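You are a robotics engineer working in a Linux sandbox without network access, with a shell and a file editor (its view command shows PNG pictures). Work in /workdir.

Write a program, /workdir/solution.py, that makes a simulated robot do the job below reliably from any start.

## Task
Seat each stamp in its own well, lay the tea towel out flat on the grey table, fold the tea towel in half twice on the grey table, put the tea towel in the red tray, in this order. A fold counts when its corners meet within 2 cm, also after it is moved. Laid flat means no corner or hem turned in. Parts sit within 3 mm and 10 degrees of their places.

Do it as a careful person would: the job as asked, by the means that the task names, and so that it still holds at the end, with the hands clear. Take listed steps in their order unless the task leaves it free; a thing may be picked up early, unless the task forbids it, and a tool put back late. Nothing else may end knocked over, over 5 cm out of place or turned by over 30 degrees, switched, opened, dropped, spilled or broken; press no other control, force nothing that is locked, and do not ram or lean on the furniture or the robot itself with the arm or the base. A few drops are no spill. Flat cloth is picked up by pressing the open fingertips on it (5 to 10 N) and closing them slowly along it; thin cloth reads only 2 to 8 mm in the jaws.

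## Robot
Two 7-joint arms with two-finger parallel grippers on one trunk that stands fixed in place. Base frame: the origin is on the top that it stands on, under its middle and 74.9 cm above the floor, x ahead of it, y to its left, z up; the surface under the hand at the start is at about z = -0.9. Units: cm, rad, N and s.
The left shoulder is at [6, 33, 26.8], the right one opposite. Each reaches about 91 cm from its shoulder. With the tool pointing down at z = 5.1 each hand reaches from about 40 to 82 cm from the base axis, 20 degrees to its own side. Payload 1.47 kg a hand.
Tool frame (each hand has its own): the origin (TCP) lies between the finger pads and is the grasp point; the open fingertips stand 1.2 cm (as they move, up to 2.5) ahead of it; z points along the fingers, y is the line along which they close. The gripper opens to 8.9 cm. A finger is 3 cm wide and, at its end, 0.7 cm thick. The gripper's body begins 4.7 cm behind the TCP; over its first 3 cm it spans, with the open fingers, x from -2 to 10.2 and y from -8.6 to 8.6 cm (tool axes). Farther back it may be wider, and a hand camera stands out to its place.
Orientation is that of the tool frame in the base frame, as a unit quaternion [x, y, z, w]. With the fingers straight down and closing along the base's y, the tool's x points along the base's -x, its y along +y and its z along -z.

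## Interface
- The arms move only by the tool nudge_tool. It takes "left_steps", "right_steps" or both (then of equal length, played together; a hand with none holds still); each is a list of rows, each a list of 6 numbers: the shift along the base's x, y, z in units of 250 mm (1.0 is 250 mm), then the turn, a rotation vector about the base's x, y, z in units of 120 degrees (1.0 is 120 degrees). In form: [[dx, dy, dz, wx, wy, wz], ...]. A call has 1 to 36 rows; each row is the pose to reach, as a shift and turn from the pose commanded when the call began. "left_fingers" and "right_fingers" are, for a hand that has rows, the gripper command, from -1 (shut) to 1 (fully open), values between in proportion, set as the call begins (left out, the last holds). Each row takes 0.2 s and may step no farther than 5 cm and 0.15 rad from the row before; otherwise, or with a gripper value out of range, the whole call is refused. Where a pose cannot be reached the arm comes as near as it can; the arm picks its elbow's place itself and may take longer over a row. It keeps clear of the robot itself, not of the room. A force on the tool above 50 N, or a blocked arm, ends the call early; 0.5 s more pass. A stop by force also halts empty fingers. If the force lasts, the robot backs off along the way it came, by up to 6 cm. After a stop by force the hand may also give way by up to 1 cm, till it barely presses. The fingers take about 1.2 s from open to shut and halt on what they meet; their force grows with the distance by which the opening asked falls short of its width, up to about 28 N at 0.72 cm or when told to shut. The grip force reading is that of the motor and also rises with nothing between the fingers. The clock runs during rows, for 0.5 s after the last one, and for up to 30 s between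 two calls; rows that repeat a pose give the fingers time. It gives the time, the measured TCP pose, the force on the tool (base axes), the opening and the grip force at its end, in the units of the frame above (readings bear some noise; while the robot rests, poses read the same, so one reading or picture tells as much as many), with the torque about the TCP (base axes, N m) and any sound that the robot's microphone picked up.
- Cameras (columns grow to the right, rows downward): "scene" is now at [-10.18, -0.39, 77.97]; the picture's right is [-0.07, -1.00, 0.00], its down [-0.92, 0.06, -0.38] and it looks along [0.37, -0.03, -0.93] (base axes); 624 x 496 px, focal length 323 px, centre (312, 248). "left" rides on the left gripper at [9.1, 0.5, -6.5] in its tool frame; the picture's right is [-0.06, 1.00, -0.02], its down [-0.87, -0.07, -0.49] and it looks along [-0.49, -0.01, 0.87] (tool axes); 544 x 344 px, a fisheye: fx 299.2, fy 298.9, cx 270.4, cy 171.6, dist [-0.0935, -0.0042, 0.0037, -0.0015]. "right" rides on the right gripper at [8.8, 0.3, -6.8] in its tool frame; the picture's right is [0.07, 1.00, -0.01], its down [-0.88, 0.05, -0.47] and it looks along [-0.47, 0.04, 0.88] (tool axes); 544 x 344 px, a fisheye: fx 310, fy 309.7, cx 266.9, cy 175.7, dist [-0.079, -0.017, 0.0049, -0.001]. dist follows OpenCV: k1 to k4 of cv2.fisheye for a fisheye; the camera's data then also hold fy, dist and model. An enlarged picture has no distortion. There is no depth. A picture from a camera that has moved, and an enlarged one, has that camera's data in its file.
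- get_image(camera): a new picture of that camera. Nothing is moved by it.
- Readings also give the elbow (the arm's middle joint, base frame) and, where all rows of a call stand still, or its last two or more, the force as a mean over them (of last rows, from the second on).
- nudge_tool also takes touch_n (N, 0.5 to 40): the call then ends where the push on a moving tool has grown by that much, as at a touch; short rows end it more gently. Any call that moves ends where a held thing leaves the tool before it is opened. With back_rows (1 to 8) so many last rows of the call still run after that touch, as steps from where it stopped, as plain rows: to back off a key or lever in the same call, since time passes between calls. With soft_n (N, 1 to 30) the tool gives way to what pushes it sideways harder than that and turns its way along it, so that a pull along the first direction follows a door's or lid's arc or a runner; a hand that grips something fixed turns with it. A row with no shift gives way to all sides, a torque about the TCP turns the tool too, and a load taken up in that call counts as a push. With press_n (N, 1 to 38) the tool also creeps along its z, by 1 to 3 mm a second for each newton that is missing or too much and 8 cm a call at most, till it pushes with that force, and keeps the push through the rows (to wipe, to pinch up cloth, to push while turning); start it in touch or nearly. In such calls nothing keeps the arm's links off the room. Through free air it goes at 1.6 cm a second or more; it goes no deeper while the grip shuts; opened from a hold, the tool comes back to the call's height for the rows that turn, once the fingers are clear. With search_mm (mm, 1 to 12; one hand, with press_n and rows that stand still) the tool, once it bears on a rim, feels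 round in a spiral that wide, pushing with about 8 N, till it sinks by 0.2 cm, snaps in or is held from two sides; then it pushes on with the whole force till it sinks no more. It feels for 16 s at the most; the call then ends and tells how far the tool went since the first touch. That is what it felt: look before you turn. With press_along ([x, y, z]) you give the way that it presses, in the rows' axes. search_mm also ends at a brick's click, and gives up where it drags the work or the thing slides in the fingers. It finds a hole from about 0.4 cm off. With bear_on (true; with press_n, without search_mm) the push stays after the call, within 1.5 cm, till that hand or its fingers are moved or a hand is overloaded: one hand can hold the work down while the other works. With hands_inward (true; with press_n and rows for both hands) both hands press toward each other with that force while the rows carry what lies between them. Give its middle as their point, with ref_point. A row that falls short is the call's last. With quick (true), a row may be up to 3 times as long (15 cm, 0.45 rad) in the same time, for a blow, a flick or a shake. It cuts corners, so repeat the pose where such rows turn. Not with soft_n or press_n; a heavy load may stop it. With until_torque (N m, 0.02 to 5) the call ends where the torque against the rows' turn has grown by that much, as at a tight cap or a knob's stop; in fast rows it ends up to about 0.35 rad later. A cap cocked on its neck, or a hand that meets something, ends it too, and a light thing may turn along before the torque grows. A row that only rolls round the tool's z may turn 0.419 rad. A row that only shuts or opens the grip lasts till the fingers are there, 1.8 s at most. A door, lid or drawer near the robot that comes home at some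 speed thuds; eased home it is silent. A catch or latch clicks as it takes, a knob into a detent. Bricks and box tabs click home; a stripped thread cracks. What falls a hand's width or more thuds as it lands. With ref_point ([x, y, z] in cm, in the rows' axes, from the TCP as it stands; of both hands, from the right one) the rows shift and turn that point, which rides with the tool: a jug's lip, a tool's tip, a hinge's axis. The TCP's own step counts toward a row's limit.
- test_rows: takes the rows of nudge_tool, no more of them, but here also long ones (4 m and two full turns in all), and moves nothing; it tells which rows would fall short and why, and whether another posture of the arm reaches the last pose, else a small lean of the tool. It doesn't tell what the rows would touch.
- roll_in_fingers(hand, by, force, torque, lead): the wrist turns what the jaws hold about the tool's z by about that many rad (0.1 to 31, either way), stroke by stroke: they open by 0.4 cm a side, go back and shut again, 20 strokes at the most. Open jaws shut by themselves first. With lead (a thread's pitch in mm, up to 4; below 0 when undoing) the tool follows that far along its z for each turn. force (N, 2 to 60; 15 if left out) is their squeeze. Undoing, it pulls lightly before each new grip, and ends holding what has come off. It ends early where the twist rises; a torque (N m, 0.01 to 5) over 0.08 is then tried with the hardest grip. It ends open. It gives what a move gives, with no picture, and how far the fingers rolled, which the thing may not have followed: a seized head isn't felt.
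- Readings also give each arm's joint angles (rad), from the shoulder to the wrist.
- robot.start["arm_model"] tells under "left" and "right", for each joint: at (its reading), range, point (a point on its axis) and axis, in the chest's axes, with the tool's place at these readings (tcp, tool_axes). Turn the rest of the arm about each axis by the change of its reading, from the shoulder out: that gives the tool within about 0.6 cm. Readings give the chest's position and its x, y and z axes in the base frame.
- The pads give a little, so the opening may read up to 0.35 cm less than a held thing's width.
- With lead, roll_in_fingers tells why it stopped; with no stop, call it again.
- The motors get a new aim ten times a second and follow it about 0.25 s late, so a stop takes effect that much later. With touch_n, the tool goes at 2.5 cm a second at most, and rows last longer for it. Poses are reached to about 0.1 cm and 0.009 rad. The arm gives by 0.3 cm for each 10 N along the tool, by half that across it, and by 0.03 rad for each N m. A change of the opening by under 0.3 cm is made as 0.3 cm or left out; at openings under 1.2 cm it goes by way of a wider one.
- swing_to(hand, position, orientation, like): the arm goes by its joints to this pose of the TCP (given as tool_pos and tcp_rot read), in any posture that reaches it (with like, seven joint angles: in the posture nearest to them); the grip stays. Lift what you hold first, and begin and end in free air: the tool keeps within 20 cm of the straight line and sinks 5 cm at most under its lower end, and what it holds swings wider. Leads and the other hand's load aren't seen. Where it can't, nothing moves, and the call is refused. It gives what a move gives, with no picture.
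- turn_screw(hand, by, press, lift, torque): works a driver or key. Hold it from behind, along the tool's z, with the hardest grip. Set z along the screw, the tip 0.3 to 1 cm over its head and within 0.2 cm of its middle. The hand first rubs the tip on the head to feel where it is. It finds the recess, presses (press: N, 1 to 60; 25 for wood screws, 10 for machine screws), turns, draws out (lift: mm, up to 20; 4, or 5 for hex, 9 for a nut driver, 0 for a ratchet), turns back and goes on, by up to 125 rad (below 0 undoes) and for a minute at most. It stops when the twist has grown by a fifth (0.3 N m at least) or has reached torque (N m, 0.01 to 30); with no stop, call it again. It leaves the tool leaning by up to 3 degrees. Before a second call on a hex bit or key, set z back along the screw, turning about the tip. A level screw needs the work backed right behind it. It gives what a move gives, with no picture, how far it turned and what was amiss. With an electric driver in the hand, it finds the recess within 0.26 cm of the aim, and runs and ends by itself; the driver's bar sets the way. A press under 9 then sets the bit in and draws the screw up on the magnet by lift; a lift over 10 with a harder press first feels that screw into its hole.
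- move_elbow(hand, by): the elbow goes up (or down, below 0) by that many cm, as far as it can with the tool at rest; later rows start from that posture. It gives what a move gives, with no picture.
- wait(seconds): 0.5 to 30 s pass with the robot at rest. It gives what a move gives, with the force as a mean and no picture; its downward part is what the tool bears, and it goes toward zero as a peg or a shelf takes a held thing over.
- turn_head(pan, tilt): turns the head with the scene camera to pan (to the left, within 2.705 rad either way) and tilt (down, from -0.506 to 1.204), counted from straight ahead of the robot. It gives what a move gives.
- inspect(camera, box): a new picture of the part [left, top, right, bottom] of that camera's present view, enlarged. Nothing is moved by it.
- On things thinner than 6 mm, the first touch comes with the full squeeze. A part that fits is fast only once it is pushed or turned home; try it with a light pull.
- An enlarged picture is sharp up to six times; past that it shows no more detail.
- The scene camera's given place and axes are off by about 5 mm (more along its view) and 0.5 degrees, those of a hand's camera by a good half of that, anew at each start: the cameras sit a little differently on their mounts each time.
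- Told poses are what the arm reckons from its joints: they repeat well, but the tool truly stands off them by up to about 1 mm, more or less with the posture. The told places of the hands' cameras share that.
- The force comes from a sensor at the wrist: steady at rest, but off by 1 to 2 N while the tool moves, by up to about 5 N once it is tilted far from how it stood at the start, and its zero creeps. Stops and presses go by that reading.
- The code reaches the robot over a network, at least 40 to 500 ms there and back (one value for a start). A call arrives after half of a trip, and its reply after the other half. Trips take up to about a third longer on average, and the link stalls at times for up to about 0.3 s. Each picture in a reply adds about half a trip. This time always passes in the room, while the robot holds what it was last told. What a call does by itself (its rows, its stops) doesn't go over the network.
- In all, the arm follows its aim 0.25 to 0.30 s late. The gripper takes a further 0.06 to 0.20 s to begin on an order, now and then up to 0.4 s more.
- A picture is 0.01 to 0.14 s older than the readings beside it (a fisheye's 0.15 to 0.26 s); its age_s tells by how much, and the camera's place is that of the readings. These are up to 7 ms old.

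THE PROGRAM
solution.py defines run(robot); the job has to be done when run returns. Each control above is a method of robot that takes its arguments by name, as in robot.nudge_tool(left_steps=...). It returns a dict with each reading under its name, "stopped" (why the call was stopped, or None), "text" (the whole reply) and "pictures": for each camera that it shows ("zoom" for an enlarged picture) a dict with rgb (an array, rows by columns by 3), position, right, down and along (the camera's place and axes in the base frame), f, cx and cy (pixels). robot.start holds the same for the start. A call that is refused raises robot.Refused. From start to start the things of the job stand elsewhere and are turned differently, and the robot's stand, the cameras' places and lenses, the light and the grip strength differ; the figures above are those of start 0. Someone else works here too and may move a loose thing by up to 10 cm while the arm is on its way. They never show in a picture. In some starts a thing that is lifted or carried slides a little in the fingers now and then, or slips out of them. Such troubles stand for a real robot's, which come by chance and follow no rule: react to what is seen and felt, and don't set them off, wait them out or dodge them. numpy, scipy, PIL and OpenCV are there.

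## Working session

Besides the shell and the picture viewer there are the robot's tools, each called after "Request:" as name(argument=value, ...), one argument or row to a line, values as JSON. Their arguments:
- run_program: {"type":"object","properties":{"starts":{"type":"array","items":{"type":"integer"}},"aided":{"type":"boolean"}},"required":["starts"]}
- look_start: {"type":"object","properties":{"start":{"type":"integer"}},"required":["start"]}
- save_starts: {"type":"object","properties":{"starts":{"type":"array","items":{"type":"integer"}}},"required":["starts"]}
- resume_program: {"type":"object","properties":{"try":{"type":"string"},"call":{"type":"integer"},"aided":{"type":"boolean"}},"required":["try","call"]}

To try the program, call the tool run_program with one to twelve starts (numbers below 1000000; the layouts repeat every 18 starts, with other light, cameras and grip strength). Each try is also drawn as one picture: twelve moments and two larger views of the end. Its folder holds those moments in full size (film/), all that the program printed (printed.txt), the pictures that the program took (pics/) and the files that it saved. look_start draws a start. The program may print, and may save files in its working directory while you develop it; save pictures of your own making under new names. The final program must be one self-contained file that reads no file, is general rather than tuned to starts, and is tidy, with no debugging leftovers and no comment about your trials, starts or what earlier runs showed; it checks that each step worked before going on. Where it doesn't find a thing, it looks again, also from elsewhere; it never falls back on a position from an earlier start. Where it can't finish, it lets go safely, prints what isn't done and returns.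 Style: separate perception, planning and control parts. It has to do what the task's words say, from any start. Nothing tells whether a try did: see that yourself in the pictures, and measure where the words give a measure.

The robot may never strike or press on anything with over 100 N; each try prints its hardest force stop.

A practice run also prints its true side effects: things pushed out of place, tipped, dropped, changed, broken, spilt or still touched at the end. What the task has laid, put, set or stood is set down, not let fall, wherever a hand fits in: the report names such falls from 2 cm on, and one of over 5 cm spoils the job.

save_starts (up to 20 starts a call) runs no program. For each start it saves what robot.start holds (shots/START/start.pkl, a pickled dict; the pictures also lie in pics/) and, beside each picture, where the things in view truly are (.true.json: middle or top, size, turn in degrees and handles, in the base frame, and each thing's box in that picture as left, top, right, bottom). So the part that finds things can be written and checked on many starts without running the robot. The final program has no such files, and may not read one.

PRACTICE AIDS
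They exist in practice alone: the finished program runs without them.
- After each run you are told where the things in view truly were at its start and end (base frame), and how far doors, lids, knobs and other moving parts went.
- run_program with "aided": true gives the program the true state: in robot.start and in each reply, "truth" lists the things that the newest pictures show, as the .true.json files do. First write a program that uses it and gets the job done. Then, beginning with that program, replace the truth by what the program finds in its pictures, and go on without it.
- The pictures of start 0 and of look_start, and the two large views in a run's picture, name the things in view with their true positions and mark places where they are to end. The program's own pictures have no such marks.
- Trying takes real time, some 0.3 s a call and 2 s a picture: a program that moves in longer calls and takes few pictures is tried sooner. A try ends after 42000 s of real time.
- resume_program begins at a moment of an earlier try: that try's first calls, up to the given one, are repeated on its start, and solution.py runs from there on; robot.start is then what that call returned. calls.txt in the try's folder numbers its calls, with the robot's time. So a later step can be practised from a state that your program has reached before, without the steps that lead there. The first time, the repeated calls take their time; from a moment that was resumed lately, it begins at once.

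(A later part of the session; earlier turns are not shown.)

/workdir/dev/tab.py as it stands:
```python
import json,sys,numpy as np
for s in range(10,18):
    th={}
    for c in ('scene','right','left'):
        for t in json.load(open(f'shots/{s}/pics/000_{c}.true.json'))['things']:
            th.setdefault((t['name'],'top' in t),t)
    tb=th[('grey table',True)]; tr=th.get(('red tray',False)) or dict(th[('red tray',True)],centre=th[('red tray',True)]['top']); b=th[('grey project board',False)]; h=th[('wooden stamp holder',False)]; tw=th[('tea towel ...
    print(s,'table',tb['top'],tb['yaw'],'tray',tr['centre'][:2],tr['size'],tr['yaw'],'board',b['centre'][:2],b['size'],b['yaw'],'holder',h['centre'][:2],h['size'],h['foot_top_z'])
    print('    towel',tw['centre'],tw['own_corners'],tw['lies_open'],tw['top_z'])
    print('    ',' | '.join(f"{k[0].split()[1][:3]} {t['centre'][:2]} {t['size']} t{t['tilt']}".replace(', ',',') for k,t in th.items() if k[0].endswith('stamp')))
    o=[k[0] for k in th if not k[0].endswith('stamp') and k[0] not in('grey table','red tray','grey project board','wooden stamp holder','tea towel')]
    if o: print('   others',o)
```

Request:
run_program(
  starts=[0],
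  aided=true,
)

```text
start 0: the program ran to its end; ended at 7 s after 11 calls; force stops 0; side effects: none; picture: runs/003_start0/film.png
truly, at the start (base frame, cm): yellow star stamp middle [43.3, -37.0, 1.5], turned -107.0 degrees; green triangle stamp middle [55.4, -27.8, 0.9], turned 21.0 degrees; red round stamp middle [46.7, -48.6, 1.5], turned -44.0 degrees; blue square stamp middle [51.2, -38.5, 1.5], turned 173.0 degrees; teal hexagon stamp middle [43.4, -27.2, 1.2], turned -131.0 degrees; pink heart stamp middle [43.1, -43.0, 1.5], turned -142.0 degrees; tea towel middle [33.8, -5.0, 1.4], its own corners [[20.1, -6.8, -0.8], [34.8, -9.8, -0.8], [43.3, 0.2, -0.8], [29.3, -6.7, 5.5]], 21% lying open; grey table top [21.6, -2.6, -0.9], turned -93.0 degrees; red tray top [43.3, 22.5, -0.5], turned -76.0 degrees; grey project board middle [39.6, -37.8, -0.4], turned 75.0 degrees; wooden stamp holder middle [33.4, -36.2, 0.4], turned 75.0 degrees; red tray middle [43.3, 22.5, 0.6], turned 104.0 degrees
truly, at the end (base frame, cm): yellow star stamp middle [43.3, -37.0, 1.5], turned -107.0 degrees; green triangle stamp middle [55.4, -27.8, 0.9], turned 21.0 degrees; red round stamp middle [46.7, -48.6, 1.5], turned -44.0 degrees; blue square stamp middle [51.2, -38.5, 1.5], turned 173.0 degrees; teal hexagon stamp middle [43.4, -27.2, 1.2], turned -131.0 degrees; pink heart stamp middle [43.1, -43.0, 1.5], turned -142.0 degrees; tea towel middle [33.8, -5.0, 1.4], its own corners [[20.1, -6.8, -0.8], [34.8, -9.8, -0.8], [43.3, 0.2, -0.8], [29.3, -6.7, 5.5]], 21% lying open; grey table top [21.6, -2.6, -0.9], turned -93.0 degrees; red tray top [43.3, 22.5, -0.5], turned -76.0 degrees; grey project board middle [39.6, -37.8, -0.4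], turned 75.0 degrees; wooden stamp holder middle [33.4, -36.2, 0.4], turned 75.0 degrees; red tray middle [43.3, 22.5, 0.6], turned 104.0 degrees
.2, 'own_corners': [[20.1, -6.8, -0.8], [34.8, -9.8, -0.8], [43.3, 0.2, -0.8], [29.3, -6.7, 5.5]], 'lies_open': 0.21}, {'name': 'grey table', 'top': [21.6, -2.6, -0.9], 'size': [128.0, 78.0], 'yaw': -93.0}, {'name': 'red tray', 'top': [43.3, 22.5, -0.5], 'size': [21.4, 28.2], 'yaw': -76.0}, {'name': 'grey project board', 'centre': [39.6, -37.8, -0.4], 'size': [19.6, 28.7, 1.0], 'yaw': 75.0, 'tilt': 0, 'foot_top_z': [-0.9, 0.1]}, {'name': 'wooden stamp holder', 'centre': [33.4, -36.2, 0.4], 'size': [15.8, 10.8, 1.3], 'yaw': 75.0, 'tilt': 0, 'foot_top_z': [-0.3, 1.0]}, {'name': 'red tray', 'centre': [43.3, 22.5, 0.6], 'size': [22.4, 29.2, 2.8], 'yaw': 104.0, 'tilt': 0, 'foot_top_z': [-0.9, 2.0]}]
{'stopped': None, 'text': 'every row is in reach', 'every row is in reach': '', 'truth': [{'name': 'yellow star stamp', 'centre': [43.3, -37.0, 1.5], 'size': [3.5, 3.4, 3.5], 'yaw': -107.0, 'tilt': 0, 'foot_top_z': [-0.3, 3.3]}, {'name': 'green triangle stamp', 'centre': [55.4, -27.8, 0.9], 'size': [3.5, 3.1, 3.5], 'yaw': 21.0, 'tilt': 0, 'foot_top_z': [-0.9, 2.7]}, {'name': 'red round stamp', 'centre': [46.7, -48.6, 1.5], 'size': [3.3, 3.3, 3.5], 'yaw': -44.0, 'tilt': 0, 'foot_top_z': [-0.3, 3.3]}, {'name': 'blue square stamp', 'centre': [51.2, -38.5, 1.5], 'size': [2.8, 2.8, 3.5], 'yaw': 173.0, 'tilt': 0, 'foot_top_z': [-0.3, 3.3]}, {'name': 'teal hexagon stamp', 'centre': [43.4, -27.2, 1.2], 'size': [3.1, 3.6, 3.5], 'yaw': -131.0, 'tilt': 12, 'foot_top_z': [-1.0, 3.4]}, {'name': 'pink heart stamp', 'centre': [43.1, -43.0, 1.5], 'size': [3.5, 3.3, 3.5], 'yaw': -142.0, 'tilt': 0, 'foot_top_z': [-0.3, 3.3]}, {'name': 'tea towel', 'centre':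 [33.8, -5.0, 1.4], 'corners': [[41.1, -11.3, 0.1], [46.6, -0.9, 0.6], [23.8, -1.5, 2.8], [24.2, -11.2, -0.6]], 'top_z': 6.2, 'own_corners': [[20.1, -6.8, -0.8], [34.8, -9.8, -0.8], [43.3, 0.2, -0.8], [29.3, -6.7, 5.5]], 'lies_open': 0.21}, {'name': 'grey table', 'top': [21.6, -2.6, -0.9], 'size': [128.0, 78.0], 'yaw': -93.0}, {'name': 'red tray', 'top': [43.3, 22.5, -0.5], 'size': [21.4, 28.2], 'yaw': -76.0}, {'name': 'grey project board', 'centre': [39.6, -37.8, -0.4], 'size': [19.6, 28.7, 1.0], 'yaw': 75.0, 'tilt': 0, 'foot_top_z': [-0.9, 0.1]}, {'name': 'wooden stamp holder', 'centre': [33.4, -36.2, 0.4], 'size': [15.8, 10.8, 1.3], 'yaw': 75.0, 'tilt': 0, 'foot_top_z': [-0.3, 1.0]}, {'name': 'red tray', 'centre': [43.3, 22.5, 0.6], 'size': [22.4, 29.2, 2.8], 'yaw': 104.0, 'tilt': 0, 'foot_top_z': [-0.9, 2.0]}], 'pictures': {}}
```

```bash
cd /workdir; ls runs/003_start0 runs/003_start0/*/; cat runs/003_start0/calls.txt | cut -c1-200; cut -c1-700 runs/003_start0/printed.txt | head -50
```

```text
runs/003_start0:
calls.txt
film
film.png
pics
printed.txt
solution.py

runs/003_start0/film/:
00_0s.png
01_0s.png
02_0s.png
03_5s.png
04_5s.png
05_5s.png
06_5s.png
07_5s.png
08_5s.png
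09_7s.png
10_7s.png
11_7s.png

runs/003_start0/pics/:
000_left.json
000_left.png
000_right.json
000_right.png
000_scene.json
000_scene.png
002_right.json
002_right.png
003_zoom.json
003_zoom.png
004_zoom.json
004_zoom.png
005_zoom.json
005_zoom.png
006_zoom.json
006_zoom.png
009_right.json
009_right.png
010_zoom.json
010_zoom.png
011_zoom.json
011_zoom.png
1 1.4 s nudge_tool
2 1.7 s get_image
3 2.0 s inspect
4 2.4 s inspect
5 2.7 s inspect
6 3.0 s inspect
7 5.4 s nudge_tool
8 5.6 s get_image
9 5.9 s inspect
10 6.3 s inspect
11 6.6 s test_rows
['Refused', 'start']
0.9292848110198975 dict_keys(['stopped', 'text', 't', 'left_tool_pos', 'left_tcp_rot', 'left_wrist_force', 'left_ft_torque', 'left_grip_width', 'left_grasp_force', 'left_joint angles', 'left_elbow', 'right_tool_pos', 'right_tcp_rot', 'right_wrist_force', 'right_ft_torque', 'right_grip_width', 'right_grasp_force', 'right_joint angles', 'right_elbow', "right joints allow a turn about the tool's z of", 'chest position', 'chest axes', 'head pan, tilt', 'truth', 'pictures']) t: 1.4
left_tool_pos: [38.89, -4.04, 33.16]
left_tcp_rot: [0.001, 1.0, -0.001, 0.0]
left_wrist_force: [0.1, 0.0, 0.0]
left_ft_torque: [0.0, 0.02, 0.0]
left_grip_width: 8.87
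left_grasp_force: 0.0
left_joint angles: [0.658, 0.056, 0.192, 1.679, -0.01, 1.407, -2.292]
left_elbow: [10.69, 28.09, 55.8]
right_tool_pos: [39.99, -37.99, 19.98]
right_tcp_rot: [0.0, 1.0, 0.0, -0.001]
right_wrist_force: [-0.3, 0.2, 0.0]
right_ft_torque: [-0.02, -0.04, 0.0]
right_grip_width: 8.87
right_grasp_force: 0.2
right_joint angles: [-0.901, -0.52, 0.689, 2.501, 0.365, 1.087, 2.686]
right_elbow: [1.8, -22.3, 54.21]
right joints allow a turn about the tool's z of: [0.873, -6.283]
chest position: [0.01, 0.01, 26.79]
chest axes: [[1.0, 0.0, 0.0], [0.0, 1.0, 0.0], [0.0, 0.0, 1.0]]
head pan, tilt: [-0.068, 1.185] []
0.7500934600830078 dict_keys(['stopped', 'text', 'taken', 'truth', 'pictures']) taken
0.6929070949554443 1.69 times; it has an f, cx and cy of its own {'position': array([ 31.3 , -37.69,  26.58]), 'right': array([-0.0681,  0.9976,  0.0145]), 'down': array([0.8821, 0.0534, 0.468 ]), 'along': array([ 0.466 ,  0.0447, -0.8837]), 'f': 524.0, 'cx': 250.4, 'cy': 478.9, 'age_s': 0.221, 'rgb': (544, 544, 3)}
1.410771369934082 0.41 times; it has an f, cx and cy of its own {'position': array([ 31.31, -37.7 ,  26.58]), 'right': array([-0.0681,  0.9976,  0.0145]), 'down': array([0.8821, 0.0535, 0.468 ]), 'along': array([ 0.4661,  0.0447, -0.8837]), 'f': 126.8, 'cx': 271.8, 'cy': 271.8, 'age_s': 0.229, 'rgb': (544, 544, 3)}
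1.8995559215545654 4.72 times; it has an f, cx and cy of its own {'position': array([-10.18,  -0.39,  77.97]), 'right': array([-0.0673, -0.9977,  0.    ]), 'down': array([-0.9246,  0.0623, -0.3758]), 'along': array([ 0.3749, -0.0253, -0.9267]), 'f': 1527.3, 'cx': 274.2, 'cy': 439.3, 'age_s': 0.029, 'rgb': (496, 624, 3)}
2.422318696975708 1.95 times; it has an f, cx and cy of its own {'position': array([-10.18,  -0.39,  77.97]), 'right': array([-0.0673, -0.9977,  0.    ]), 'down': array([-0.9246,  0.0623, -0.3758]), 'along': array([ 0.3749, -0.0253, -0.9267]), 'f': 630.5, 'cx': 296.4, 'cy': 331.9, 'age_s': 0.046, 'rgb': (496, 624, 3)}
t: 5.4
left_tool_pos: [38.88, -4.05, 33.17]
left_tcp_rot: [0.001, 1.0, -0.001, 0.0]
left_wrist_force: [0.0, -0.1, 0.2]
left_ft_torque: [0.01, 0.01, 0.0]
left_grip_width: 8.87
left_grasp_force: 0.0
left_joint angles: [0.658, 0.056, 0.194, 1.681, -0.009, 1.405, -2.292]
left_elbow: [10.69, 28.09, 55.8]
right_tool_pos: [46.04, -37.99, 17.97]
right_tcp_rot: [0.0, 0.969, 0.0, -0.248]
right_wrist_force: [0.3, -0.3, 0.5]
right_ft_torque: [0.02, 0.01, -0.02]
right_grip_width: 8.87
right_grasp_force: 0.0
right_joint angles: [-2.108, -0.859, 1.66, 1.826, 0.576, 1.733, 2.477]
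right_elbow: [22.02, -16.4, 45.6]
right joints allow a turn about the tool's z of: [0.698, -5.934]
chest position: [0.01, 0.01, 26.79]
chest axes: [[1.0, 0.0, 0.0], [0.0, 1.0, 0.0], [0.0, 0.0, 1.0]]
head pan, tilt: [-0.068, 1.185]
5.24757981300354 1.10 times; it has an f, cx and cy of its own {'position': array([ 41.58, -37.64,  27.89]), 'right': array([-0.0542,  0.9975,  0.0448]), 'down': array([ 0.9984,  0.0549, -0.0131]), 'along': array([-0.0155,  0.0441, -0.9989]), 'f': 341.4, 'cx': 259.8, 'cy': 280.5, 'age_s': 0.231, 'rgb': (544, 544, 3)}
5.880111455917358 3.53 times; it has an f, cx and cy of its own {'position': array([ 41.57, -37.64,  27.89]), 'right': array([-0.0543,  0.9975,  0.0446]), 'down': array([ 0.9984,  0.0549, -0.0126]), 'along': array([-0.0151,  0.0439, -0.9989]), 'f': 1094.6, 'cx': 259.0, 'cy': 57.7, 'age_s': 0.248, 'rgb': (544, 544, 3)}
```

View /workdir/runs/003_start0/film.png

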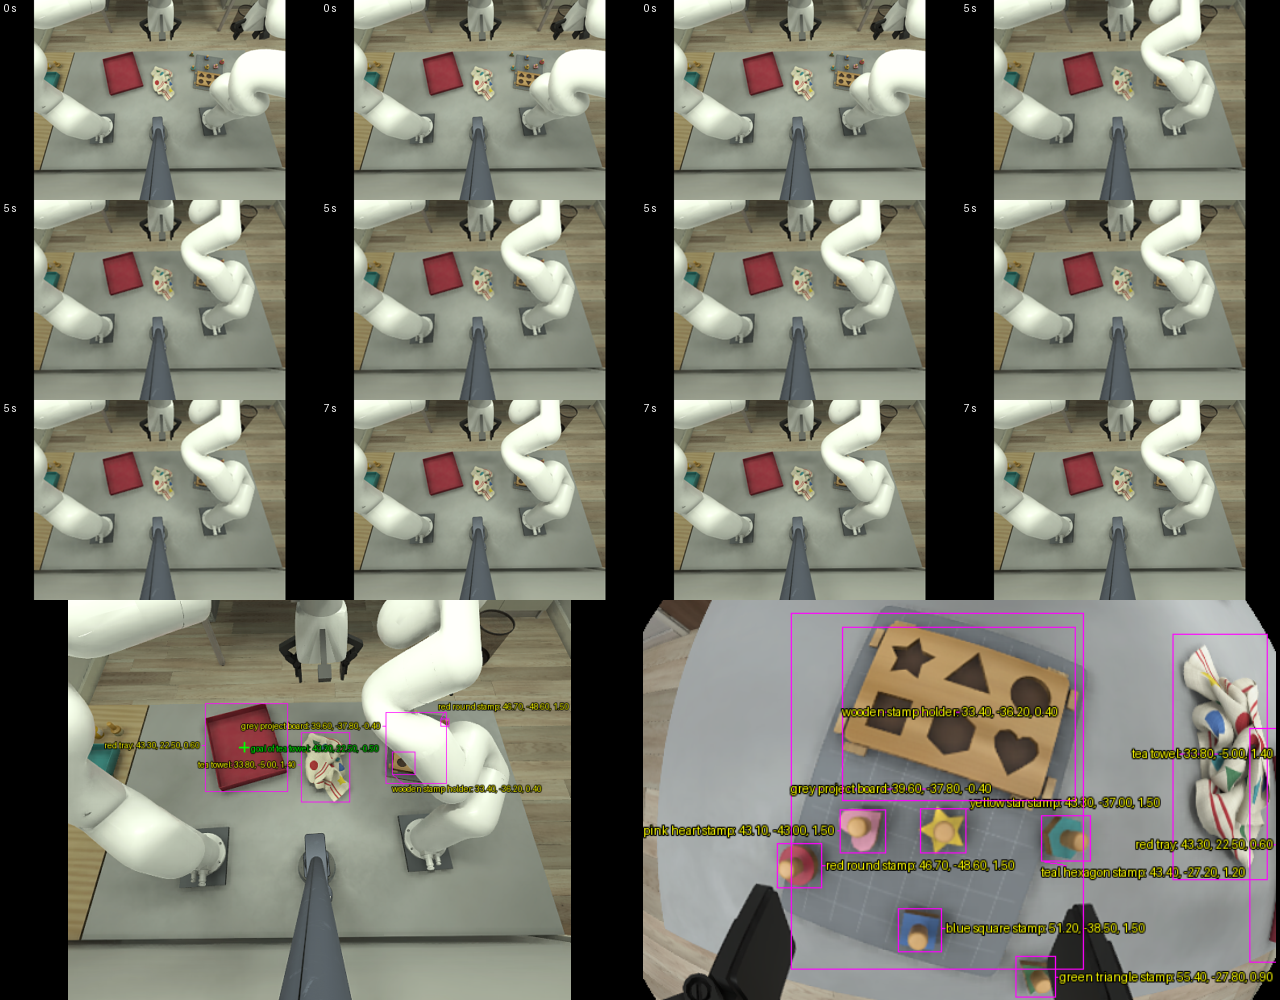

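```bash
cd /workdir; cat > dev/mont.py <<'E'
import sys,cv2,numpy as np,glob,os
def mont(files,out,cols=3,w=None):
    ims=[]
    for f in files:
        im=cv2.imread(f) if isinstance(f,str) else f
        if w: im=cv2.resize(im,(w,int(im.shape[0]*w/im.shape[1])),interpolation=cv2.INTER_AREA)
        if isinstance(f,str): cv2.putText(im,os.path.basename(f)[:-4],(4,14),0,0.45,(0,255,255),1)
        ims.append(im)
    H=max(i.shape[0] for i in ims);W=max(i.shape[1] for i in ims)
    cols=min(cols,len(ims))
    rows=(len(ims)+cols-1)//cols
    g=np.zeros((rows*H,cols*W,3),np.uint8)
    for k,i in enumerate(ims): g[k//cols*H:k//cols*H+i.shape[0],k%cols*W:k%cols*W+i.shape[1]]=i
    cv2.imwrite(out,g)
if __name__=='__main__':
    mont(sys.argv[4:],sys.argv[1],int(sys.argv[2]),int(sys.argv[3]) or None)
E
P=runs/003_start0/pics; python3 dev/mont.py out/m.png 3 0 $P/003_zoom.png $P/005_zoom.png $P/006_zoom.png $P/010_zoom.png $P/011_zoom.png $P/002_right.png
```

```text
(no output)
```

View /workdir/out/m.png

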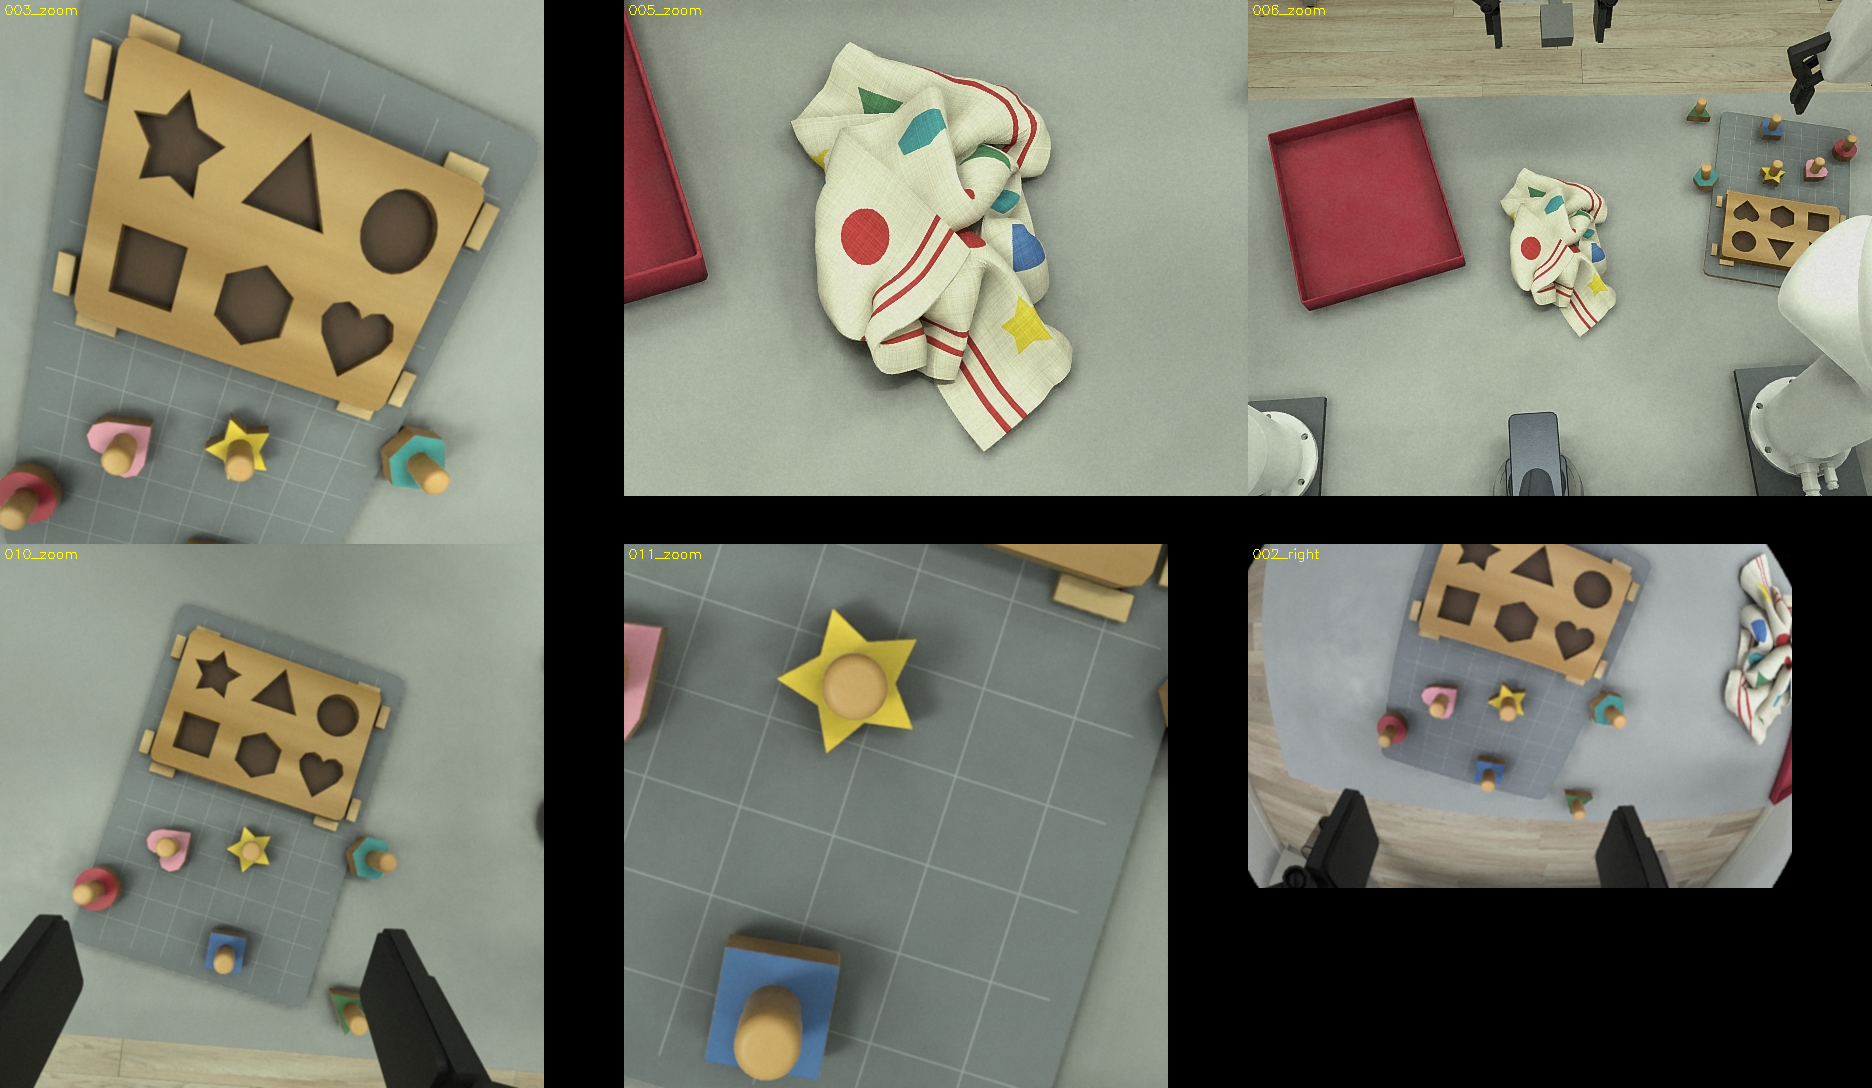

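Request:
save_starts(
  starts=[18,19,20,36,37,38],
)

```text
shots/18: start.pkl, pics/000_scene.true.json, pics/000_right.true.json, pics/000_left.true.json
shots/19: start.pkl, pics/000_scene.true.json, pics/000_right.true.json, pics/000_left.true.json
shots/20: start.pkl, pics/000_scene.true.json, pics/000_right.true.json, pics/000_left.true.json
shots/36: start.pkl, pics/000_scene.true.json, pics/000_right.true.json, pics/000_left.true.json
shots/37: start.pkl, pics/000_scene.true.json, pics/000_right.true.json, pics/000_left.true.json
shots/38: start.pkl, pics/000_scene.true.json, pics/000_right.true.json, pics/000_left.true.json
```

```bash
cd /workdir; sed -i "s/range(10,18)/map(int,sys.argv[1:])/" dev/tab.py; python3 dev/tab.py 18 36 19 37; free -g; pip list 2>/dev/null | head -40; which gcc g++ cc
```

```text
18 table [21.6, -2.6, -0.9] -93.0 tray [43.3, 22.5] [22.4, 29.2, 2.8] 104.0 board [39.6, -37.8] [19.6, 28.7, 1.0] 75.0 holder [33.4, -36.2] [15.8, 10.8, 1.3] [-0.3, 1.0]
    towel [33.8, -5.0, 1.4] [[20.1, -6.8, -0.8], [34.8, -9.8, -0.8], [43.3, 0.2, -0.8], [29.3, -6.7, 5.5]] 0.21 6.2
     sta [43.3,-37.0] [3.5,3.4,3.5] t0 | tri [55.4,-27.8] [3.5,3.1,3.5] t0 | rou [46.7,-48.6] [3.3,3.3,3.5] t0 | squ [51.2,-38.5] [2.8,2.8,3.5] t0 | hex [43.4,-27.2] [3.1,3.6,3.5] t12 | hea [43.1,-43.0] [3.5,3.3,3.5] t0
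36 table [21.6, -2.6, -0.9] -93.0 tray [43.3, 22.5] [22.4, 29.2, 2.8] 104.0 board [39.6, -37.8] [19.6, 28.7, 1.0] 75.0 holder [33.4, -36.2] [15.8, 10.8, 1.3] [-0.3, 1.0]
    towel [33.8, -5.0, 1.4] [[20.1, -6.8, -0.8], [34.8, -9.8, -0.8], [43.3, 0.2, -0.8], [29.3, -6.7, 5.5]] 0.21 6.2
     sta [43.3,-37.0] [3.5,3.4,3.5] t0 | tri [55.4,-27.8] [3.5,3.1,3.5] t0 | rou [46.7,-48.6] [3.3,3.3,3.5] t0 | squ [51.2,-38.5] [2.8,2.8,3.5] t0 | hex [43.4,-27.2] [3.1,3.6,3.5] t12 | hea [43.1,-43.0] [3.5,3.3,3.5] t0
19 table [19.7, -2.9, -0.6] -90.0 tray [38.5, 32.2] [24.5, 27.6, 2.8] 90.0 board [39.2, -38.3] [21.1, 29.3, 0.9] 102.0 holder [32.7, -39.7] [18.2, 12.4, 1.5] [0.3, 1.8]
    towel [36.3, 5.9, 1.3] [[22.9, 2.3, -0.5], [39.0, 1.6, -0.5], [46.1, 12.9, -0.5], [31.4, 5.8, 3.9]] 0.23 7.8
     sta [42.1,-38.3] [4.1,3.9,4.1] t0 | tri [56.6,-28.7] [4.1,3.5,4.1] t0 | rou [44.3,-45.3] [3.7,3.7,4.1] t0 | squ [47.6,-29.3] [3.2,3.2,4.1] t0 | hex [41.4,-30.6] [3.6,4.2,4.1] t0 | hea [54.4,-41.9] [4.1,3.8,4.1] t0
37 table [19.7, -2.9, -0.6] -90.0 tray [38.5, 32.2] [23.4, 26.7] -90.0 board [39.2, -38.3] [21.1, 29.3, 0.9] 102.0 holder [32.7, -39.7] [18.2, 12.4, 1.5] [0.3, 1.8]
    towel [36.3, 5.9, 1.3] [[22.9, 2.3, -0.5], [39.0, 1.6, -0.5], [46.1, 12.9, -0.5], [31.4, 5.8, 3.9]] 0.23 7.8
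     sta [42.1,-38.3] [4.1,3.9,4.1] t0 | tri [56.6,-28.7] [4.1,3.5,4.1] t0 | rou [44.3,-45.3] [3.7,3.7,4.1] t0 | squ [47.6,-29.3] [3.2,3.2,4.1] t0 | hex [41.4,-30.6] [3.6,4.2,4.1] t0 | hea [54.4,-41.9] [4.1,3.8,4.1] t0
               total        used        free      shared  buff/cache   available
Mem:               3           0           3           0           0           3
Swap:              0           0           0which: no gcc in (/usr/local/sbin:/usr/local/bin:/usr/sbin:/usr/bin:/sbin:/bin)
which: no g++ in (/usr/local/sbin:/usr/local/bin:/usr/sbin:/usr/bin:/sbin:/bin)
which: no cc in (/usr/local/sbin:/usr/local/bin:/usr/sbin:/usr/bin:/sbin:/bin)
```

```bash
cd /workdir
cat > dev/core.py <<'E'
import numpy as np, cv2, pickle, time
from scipy.spatial.transform import Rotation as Rot

SHOULDER = {"left": np.array([6.0, 33.0]), "right": np.array([6.0, -33.0])}
UP = np.array([0, 0, 1.0])
def wrap(a): return (a + np.pi) % (2 * np.pi) - np.pi
def unit(v):
    v = np.asarray(v, float); return v / np.linalg.norm(v)
def xyz(p, z): return np.array([p[0], p[1], z], float)
def down(yaw, lean=(0, 0)):
    """lean: horizontal direction toward which the fingers point, length = angle."""
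    c, s = np.cos(yaw), np.sin(yaw)
    m = np.array([[c, s, 0], [s, -c, 0], [0, 0, -1.0]])
    return Rot.from_rotvec([lean[1], -lean[0], 0]).as_matrix() @ m
def yaw_lean(m):
    z = m[:, 2]
    h = np.hypot(z[0], z[1])
    lean = z[:2] / max(h, 1e-9) * np.arctan2(h, -z[2])
    x = Rot.from_rotvec([-lean[1], lean[0], 0]).apply(m[:, 0])
    return np.arctan2(x[1], x[0]), lean
def azimuth(h, p):
    d = np.asarray(p[:2]) - SHOULDER[h]; return np.arctan2(d[1], d[0])

class View:
    def __init__(s, p):
        s.rgb = np.asarray(p["rgb"]) if "rgb" in p else None
        s.pos = np.array(p["position"], float)
        s.R = np.array([p["right"], p["down"], p["along"]], float)
        s.f = np.array([p["f"], p.get("fy", p["f"])], float); s.c = np.array([p["cx"], p["cy"]], float)
        s.dist = np.array(p["dist"], float) if p.get("model") == "fisheye" else None
    def project(s, P):
        q = (np.asarray(P, float) - s.pos) @ s.R.T
        if s.dist is None: return q[..., :2] / q[..., 2:] * s.f + s.c
        r = np.maximum(np.hypot(q[..., 0], q[..., 1]), 1e-9); t = np.arctan2(r, q[..., 2])
        td = t * (1 + sum(k * t ** (2 * i + 2) for i, k in enumerate(s.dist)))
        return q[..., :2] * (td / r)[..., None] * s.f + s.c
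    def rays(s, px):
        n = (np.asarray(px, float) - s.c) / s.f
        if s.dist is None: q = np.concatenate([n, np.ones(n.shape[:-1] + (1,))], -1)
        else:
            td = np.maximum(np.linalg.norm(n, axis=-1), 1e-9); t = td.copy()
            for _ in range(12): t = td / (1 + sum(k * t ** (2 * i + 2) for i, k in enumerate(s.dist)))
            q = np.concatenate([n * (np.sin(t) / td)[..., None], np.cos(t)[..., None]], -1)
        q = q @ s.R
        return q / np.linalg.norm(q, axis=-1, keepdims=True)
    def on_plane(s, px, z):
        d = s.rays(px); return s.pos + d * ((z - s.pos[2]) / d[..., 2])[..., None]

class Bot:
    def __init__(s, robot):
        s.r = robot; s.st = dict(robot.start); s.n = 0; s.truth = robot.start.get("truth")
        if "left_tool_pos" not in s.st: s.call("wait", seconds=0.5)
    def call(s, name, **k):
        r = getattr(s.r, name)(**k); s.n += 1
        if "left_tool_pos" in r: s.st = r
        if r.get("truth"): s.truth = r["truth"]
        if r.get("stopped") and "touch_n" not in k: print("  call", s.n, "stopped:", r["stopped"])
        return r
    def thing(s, name): return next((t for t in s.truth if t["name"] == name), None)
    def pos(s, h): return np.array(s.st[h + "_tool_pos"], float)
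    def rot(s, h): return Rot.from_quat(s.st[h + "_tcp_rot"]).as_matrix()
    def width(s, h): return s.st[h + "_grip_width"]
    def force(s, h): return np.array(s.st[h + "_wrist_force"], float)
    def say(s, h, tag=""):
        print(f"[{s.n} t={s.st['t']}] {tag} {h} p={s.pos(h)} w={s.width(h)} g={s.st[h+'_grasp_force']} F={s.force(h)} q={s.st[h+'_joint angles']}")
    def path(s, h, p, yaw=None, lean=None, n=None, step=4.5):
        p0 = s.pos(h); y0, l0 = yaw_lean(s.rot(h)); p = np.array(p, float)
        l1 = l0 if lean is None else np.array(lean, float)
        if yaw is None: y1 = y0
        else:
            a0, a1 = azimuth(h, p0), azimuth(h, p)
            j7 = s.st[h + "_joint angles"][6] * (1 if h == "left" else -1)
            y0 = a0 + j7 + wrap(y0 - a0 - j7); y1 = a1 + wrap(yaw - a1)
        if n is None:
            n = int(max(1, np.ceil(np.linalg.norm(p - p0) / step), np.ceil((abs(y1 - y0) + np.linalg.norm(l1 - l0)) / 0.135)))
        return [(p0 + (p - p0) * u, down(y0 + (y1 - y0) * u, l0 + (l1 - l0) * u)) for u in np.arange(1, n + 1) / n]
    def play(s, paths, fingers=None, **k):
        n = max(len(v) for v in paths.values())
        paths = {h: list(v) + [v[-1]] * (n - len(v)) for h, v in paths.items()}
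        base = {h: (s.pos(h), s.rot(h)) for h in paths}
        i = 0
        while i < n:
            j = min(n, i + 36); a = {}
            for h, v in paths.items():
                for m in range(i, j):
                    if Rot.from_matrix(v[m][1] @ base[h][1].T).magnitude() > 2.05: j = m; break
            for h, v in paths.items():
                p0, r0 = base[h]
                a[h + "_steps"] = [[float(x) for x in np.r_[(p - p0) / 25, Rot.from_matrix(m @ r0.T).as_rotvec() / np.radians(120)]] for p, m in v[i:j]]
                if fingers and h in fingers: a[h + "_fingers"] = float(np.clip(fingers[h] / 8.9 * 2 - 1, -1, 1))
                base[h] = v[j - 1]
            r = s.call("nudge_tool", **a, **k)
            if r["stopped"]: break
            i = j
        return r
    def go(s, h, p, yaw=None, lean=None, w=None, step=4.5, **k):
        return s.play({h: s.path(h, p, yaw, lean, step=step)}, None if w is None else {h: w}, **k)
    def go2(s, goals, w=None, step=4.5, **k):
        n = max(len(s.path(h, *g, step=step)) for h, g in goals.items())
        return s.play({h: s.path(h, *g, n=n) for h, g in goals.items()}, None if w is None else {h: w for h in goals}, **k)
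    def hold(s, hs, w=None, n=1, **k):
        a = {}
        for h in ([hs] if isinstance(hs, str) else hs):
            a[h + "_steps"] = [[0.0] * 6] * n
            if w is not None: a[h + "_fingers"] = float(np.clip(w / 8.9 * 2 - 1, -1, 1))
        return s.call("nudge_tool", **a, **k)
    def image(s, cam): return View(s.call("get_image", camera=cam)["pictures"][cam])
    def zoom(s, cam, box): return View(s.call("inspect", camera=cam, box=[int(b) for b in box])["pictures"]["zoom"])
    def zoom_at(s, cam, P, radius, v=None):
        v = v or s.image(cam); c = v.project(P); r = radius * v.f[0] / np.linalg.norm(np.array(P) - v.pos)
        H, W = v.rgb.shape[:2]
        b = [max(0, c[0] - r), max(0, c[1] - r), min(W, c[0] + r), min(H, c[1] + r)]
        if b[2] - b[0] < 8 or b[3] - b[1] < 8: return None
        return s.zoom(cam, b)
E
cat > dev/e1.py <<'E'
def run(robot):
    np.set_printoptions(precision=2, suppress=True)
    b = Bot(robot)
    C = np.array(b.thing("tea towel")["own_corners"]); zt = b.thing("grey table")["top"][2]
    # finger-tip calibration on the bare table
    b.go("left", [20, 8, 12], yaw=0.0); b.say("left")
    for w in (8.9, 6, 4, 3, 2, 0):
        b.go("left", [20, 8, 3.2], w=w); b.hold("left", w, 4)
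        r = b.go("left", [20, 8, -0.5], step=0.2, touch_n=3); b.say("left", f"touch w={w} {r['stopped']}")
    b.go("left", [20, 8, 12], w=3)
    # corner 0
    d = unit([5, -0.8, 0])
    g = C[0] + d * 2.5
    b.go2({"left": (xyz(g, 10), 0.0, (0, 0)), "right": ([28, -25, 18], np.pi/2+0.3, (-0.3, 1.3))}); b.say("right")
    b.image("left"); b.image("right")
    b.go("left", xyz(g, 2.5))
    b.go("left", xyz(g, 0), step=0.3, touch_n=3); b.say("left", "touch")
    b.hold("left", None, 4, press_n=6); b.say("left", "press")
    b.image("left"); b.zoom_at("right", xyz(g, 0), 7)
    r = b.hold("left", 0, 8, press_n=6); b.say("left", "shut"); print(r["text"])
    b.image("left"); b.zoom_at("right", xyz(g, 0), 7)
    b.go("left", xyz(g, 6), step=1); b.say("left", "lift")
    b.image("left"); b.zoom_at("right", xyz(g, 3), 7)
    b.go("left", [33, 0, 30], step=3); b.say("left", "lift")
    b.image("scene")
    b.go("left", [33, 0, 58], step=3); b.say("left", "lift")
    b.go("right", [33, -28, 32], np.pi/2, (0, 2.0)); b.say("right")
    b.call("wait", seconds=2); b.say("left", "hang")
    b.image("scene"); print(b.thing("tea towel")); b.image("right")
E
cat dev/core.py dev/e1.py > solution.py
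```

```text
(no output)
```

Request:
run_program(
  starts=[0],
  aided=true,
)

```text
start 0: the program ran to its end; ended at 84 s after 47 calls; force stops 0; side effects: tea towel is still touched; picture: runs/005_start0/film.png
truly, at the start (base frame, cm): yellow star stamp middle [43.3, -37.0, 1.5], turned -107.0 degrees; green triangle stamp middle [55.4, -27.8, 0.9], turned 21.0 degrees; red round stamp middle [46.7, -48.6, 1.5], turned -44.0 degrees; blue square stamp middle [51.2, -38.5, 1.5], turned 173.0 degrees; teal hexagon stamp middle [43.4, -27.2, 1.2], turned -131.0 degrees; pink heart stamp middle [43.1, -43.0, 1.5], turned -142.0 degrees; tea towel middle [33.8, -5.0, 1.4], its own corners [[20.1, -6.8, -0.8], [34.8, -9.8, -0.8], [43.3, 0.2, -0.8], [29.3, -6.7, 5.5]], 21% lying open; grey table top [21.6, -2.6, -0.9], turned -93.0 degrees; red tray top [43.3, 22.5, -0.5], turned -76.0 degrees; grey project board middle [39.6, -37.8, -0.4], turned 75.0 degrees; wooden stamp holder middle [33.4, -36.2, 0.4], turned 75.0 degrees; red tray middle [43.3, 22.5, 0.6], turned 104.0 degrees
truly, at the end (base frame, cm): yellow star stamp middle [43.3, -37.0, 1.5], turned -107.0 degrees; green triangle stamp middle [55.4, -27.8, 0.9], turned 21.0 degrees; red round stamp middle [46.7, -48.6, 1.5], turned -44.0 degrees; blue square stamp middle [51.2, -38.5, 1.5], turned 173.0 degrees; teal hexagon stamp middle [43.4, -27.2, 1.2], turned -131.0 degrees; pink heart stamp middle [43.1, -43.0, 1.5], turned -142.0 degrees; tea towel middle [36.9, 0.1, 30.6], its own corners [[30.4, 0.0, 54.9], [33.5, -4.0, 15.7], [41.1, 2.2, 5.8], [41.0, 3.7, 29.3]], 7% lying open; grey table top [21.6, -2.6, -0.9], turned -93.0 degrees; red tray top [43.3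, 22.5, -0.5], turned -76.0 degrees; wooden stamp holder middle [33.4, -36.2, 0.4], turned 75.0 degrees; grey project board middle [39.6, -37.8, -0.4], turned 75.0 degrees
 asked; the commanded pose now lies on the row's line, as far along as the tool got left p=[20.05  8.    1.6 ] w=0.0 g=22.1 F=[0.  0.1 0.8] q=[0.278, -0.108, 0.85, 2.897, 0.257, 0.321, 0.88]
[24 t=55.2]  right p=[ 27.95 -24.95  18.05] w=8.87 g=0.0 F=[ 1.9  0.2 -1. ] q=[-0.316, -0.035, -0.218, 2.648, 0.787, 1.705, -2.831]
[28 t=58.9] touch left p=[22.61 -7.23  1.85] w=3.01 g=0.2 F=[-0.4 -0.1  1.5] q=[0.442, 0.387, 0.7, 2.354, -0.489, 0.541, 1.534]
[29 t=60.5] press left p=[22.59 -7.31  1.81] w=3.01 g=0.1 F=[0.3 0.6 5. ] q=[0.445, 0.387, 0.696, 2.354, -0.494, 0.538, 1.539]
[33 t=68.7] shut left p=[22.6  -7.36  1.8 ] w=0.29 g=7.3 F=[-0.5  0.1  5.1] q=[0.449, 0.389, 0.695, 2.353, -0.49, 0.539, 1.534]
t: 68.7
left_tool_pos: [22.6, -7.36, 1.8]
left_tcp_rot: [1.0, -0.001, -0.001, 0.0]
left_wrist_force: [-0.5, 0.1, 5.1]
left_mean force: [-0.68, 0.39, 5.97]
left_ft_torque: [0.03, 0.0, -0.01]
left_grip_width: 0.29
left_grasp_force: 7.3
left_joint angles: [0.449, 0.389, 0.695, 2.353, -0.49, 0.539, 1.534]
left_elbow: [17.89, 23.49, 52.4]
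right_tool_pos: [27.98, -24.97, 18.06]
right_tcp_rot: [0.467, 0.631, 0.402, -0.471]
right_wrist_force: [2.2, 0.2, -0.8]
right_mean force: [2.02, 0.16, -0.92]
right_ft_torque: [0.12, 0.09, 0.31]
right_grip_width: 8.87
right_grasp_force: 0.0
right_joint angles: [-0.316, -0.037, -0.218, 2.648, 0.787, 1.705, -2.827]
right_elbow: [9.51, -35.3, 56.3]
left joints allow a turn about the tool's z of: [5.061, -2.618]
chest position: [0.01, 0.01, 26.79]
chest axes: [[1.0, 0.0, 0.0], [0.0, 1.0, 0.0], [0.0, 0.0, 1.0]]
head pan, tilt: [-0.068, 1.185]
[37 t=71.4] lift left p=[22.47 -7.01  5.72] w=0.29 g=6.9 F=[-0.3  0.2 -0.1] q=[0.358, 0.262, 0.808, 2.368, -0.325, 0.618, 1.417]
[41 t=75.2] lift left p=[33.1  -0.   30.09] w=0.29 g=7.0 F=[-0.3  0.3 -0.4] q=[0.136, -0.229, 0.672, 2.016, 0.148, 1.311, 0.756]
[43 t=78.6] lift left p=[32.87 -0.01 56.65] w=0.29 g=7.0 F=[-0.1  0.7  0. ] q=[0.681, 0.433, 0.635, 0.374, -0.363, 2.381, 1.011]
[44 t=81.0]  right p=[ 33.01 -28.02  32.  ] w=8.87 g=0.0 F=[ 2.1 -0.5 -2.1] q=[-0.417, 0.138, -0.293, 2.545, 1.112, 2.293, -2.707]
[45 t=83.7] hang left p=[32.89 -0.07 56.57] w=0.29 g=7.3 F=[-0.1  0.7 -0.6] q=[0.679, 0.431, 0.634, 0.38, -0.358, 2.377, 1.011]
{'name': 'tea towel', 'centre': [36.9, 0.0, 30.6], 'corners': [[41.8, -3.9, 12.1], [41.0, 3.7, 29.3], [30.4, 0.0, 54.9], [33.5, -4.7, 21.7]], 'top_z': 55.2, 'own_corners': [[30.4, 0.0, 54.9], [33.1, -3.8, 15.7], [41.1, 1.8, 5.8], [41.0, 3.7, 29.3]], 'lies_open': 0.07}
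```

```bash
cd /workdir; R=runs/005_start0; head -8 $R/printed.txt | cut -c1-330; ls $R/pics/*.png | tail -n +4 | xargs -n1 basename | tr '\n' ' '; P=$R/pics; python3 dev/mont.py out/m.png 4 440 $P/025_left.png $P/030_left.png $P/032_zoom.png $P/034_left.png $P/036_zoom.png $P/038_left.png $P/040_zoom.png $P/042_scene.png $P/046_scene.png $P/047_right.png $P/026_right.png
```

```text
[2 t=6.3]  left p=[20.04  8.06 11.98] w=8.87 g=0.0 F=[-0.5  0.1 -0.3] q=[0.492, -0.562, 0.606, 2.812, 0.415, 0.852, 0.742]
[5 t=13.0] touch w=8.9 stopped in row 16 (left hand): the force on the tool changed by as much as was asked; the commanded pose now lies on the row's line, as far along as the tool got left p=[19.98  7.97  0.39] w=8.87 g=0.4 F=[-0.1 -0.1  1. ] q=[0.257, -0.023, 0.822, 2.897, 0.07, 0.26, 1.012]
[8 t=19.1] touch w=6 stopped in row 12 (left hand): the force on the tool changed by as much as was asked; the commanded pose now lies on the row's line, as far along as the tool got left p=[20.03  7.95  1.25] w=5.99 g=0.1 F=[-0.1  0.2  1.1] q=[0.272, -0.082, 0.843, 2.896, 0.208, 0.307, 0.915]
[11 t=24.9] touch w=4 stopped in row 11 (left hand): the force on the tool changed by as much as was asked; the commanded pose now lies on the row's line, as far along as the tool got left p=[19.97  7.96  1.58] w=4.0 g=0.0 F=[-0.2  0.   0.8] q=[0.286, -0.105, 0.841, 2.896, 0.25, 0.325, 0.887]
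[14 t=30.7] touch w=3 stopped in row 10 (left hand): the force on the tool changed by as much as was asked; the commanded pose now lies on the row's line, as far along as the tool got left p=[20.03  8.02  1.68] w=3.01 g=0.2 F=[-0.4 -0.4  0.7] q=[0.286, -0.11, 0.841, 2.896, 0.258, 0.328, 0.878]
[17 t=36.4] touch w=2 stopped in row 10 (left hand): the force on the tool changed by as much as was asked; the commanded pose now lies on the row's line, as far along as the tool got left p=[20.    7.99  1.67] w=2.0 g=0.0 F=[-0.3  0.1  0.5] q=[0.286, -0.113, 0.843, 2.896, 0.262, 0.33, 0.876]
[20 t=42.3] touch w=0 stopped in row 11 (left hand): the force on the tool changed by as much as was asked; the commanded pose now lies on the row's line, as far along as the tool got left p=[20.05  8.    1.6 ] w=0.0 g=22.1 F=[0.  0.1 0.8] q=[0.278, -0.108, 0.85, 2.897, 0.257, 0.321, 0.88]
[24 t=55.2]  right p=[ 27.95 -24.95  18.05] w=8.87 g=0.0 F=[ 1.9  0.2 -1. ] q=[-0.316, -0.035, -0.218, 2.648, 0.787, 1.705, -2.831]
034_left.png 035_right.png 040_left.png 041_right.png 042_zoom.png 045_left.png 046_right.png 047_zoom.png 049_left.png 050_right.png 051_zoom.png 054_scene.png 059_scene.png 060_right.png [ WARN:0@0.009] global loadsave.cpp:275 findDecoder imread_('runs/005_start0/pics/025_left.png'): can't open/read file: check file path/integrity
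Traceback (most recent call last):
  File "/workdir/dev/mont.py", line 16, in <module>
    mont(sys.argv[4:],sys.argv[1],int(sys.argv[2]),int(sys.argv[3]) or None)
    ~~~~^^^^^^^^^^^^^^^^^^^^^^^^^^^^^^^^^^^^^^^^^^^^^^^^^^^^^^^^^^^^^^^^^^^^
  File "/workdir/dev/mont.py", line 6, in mont
    if w: im=cv2.resize(im,(w,int(im.shape[0]*w/im.shape[1])),interpolation=cv2.INTER_AREA)
                                  ^^^^^^^^
AttributeError: 'NoneType' object has no attribute 'shape'
```

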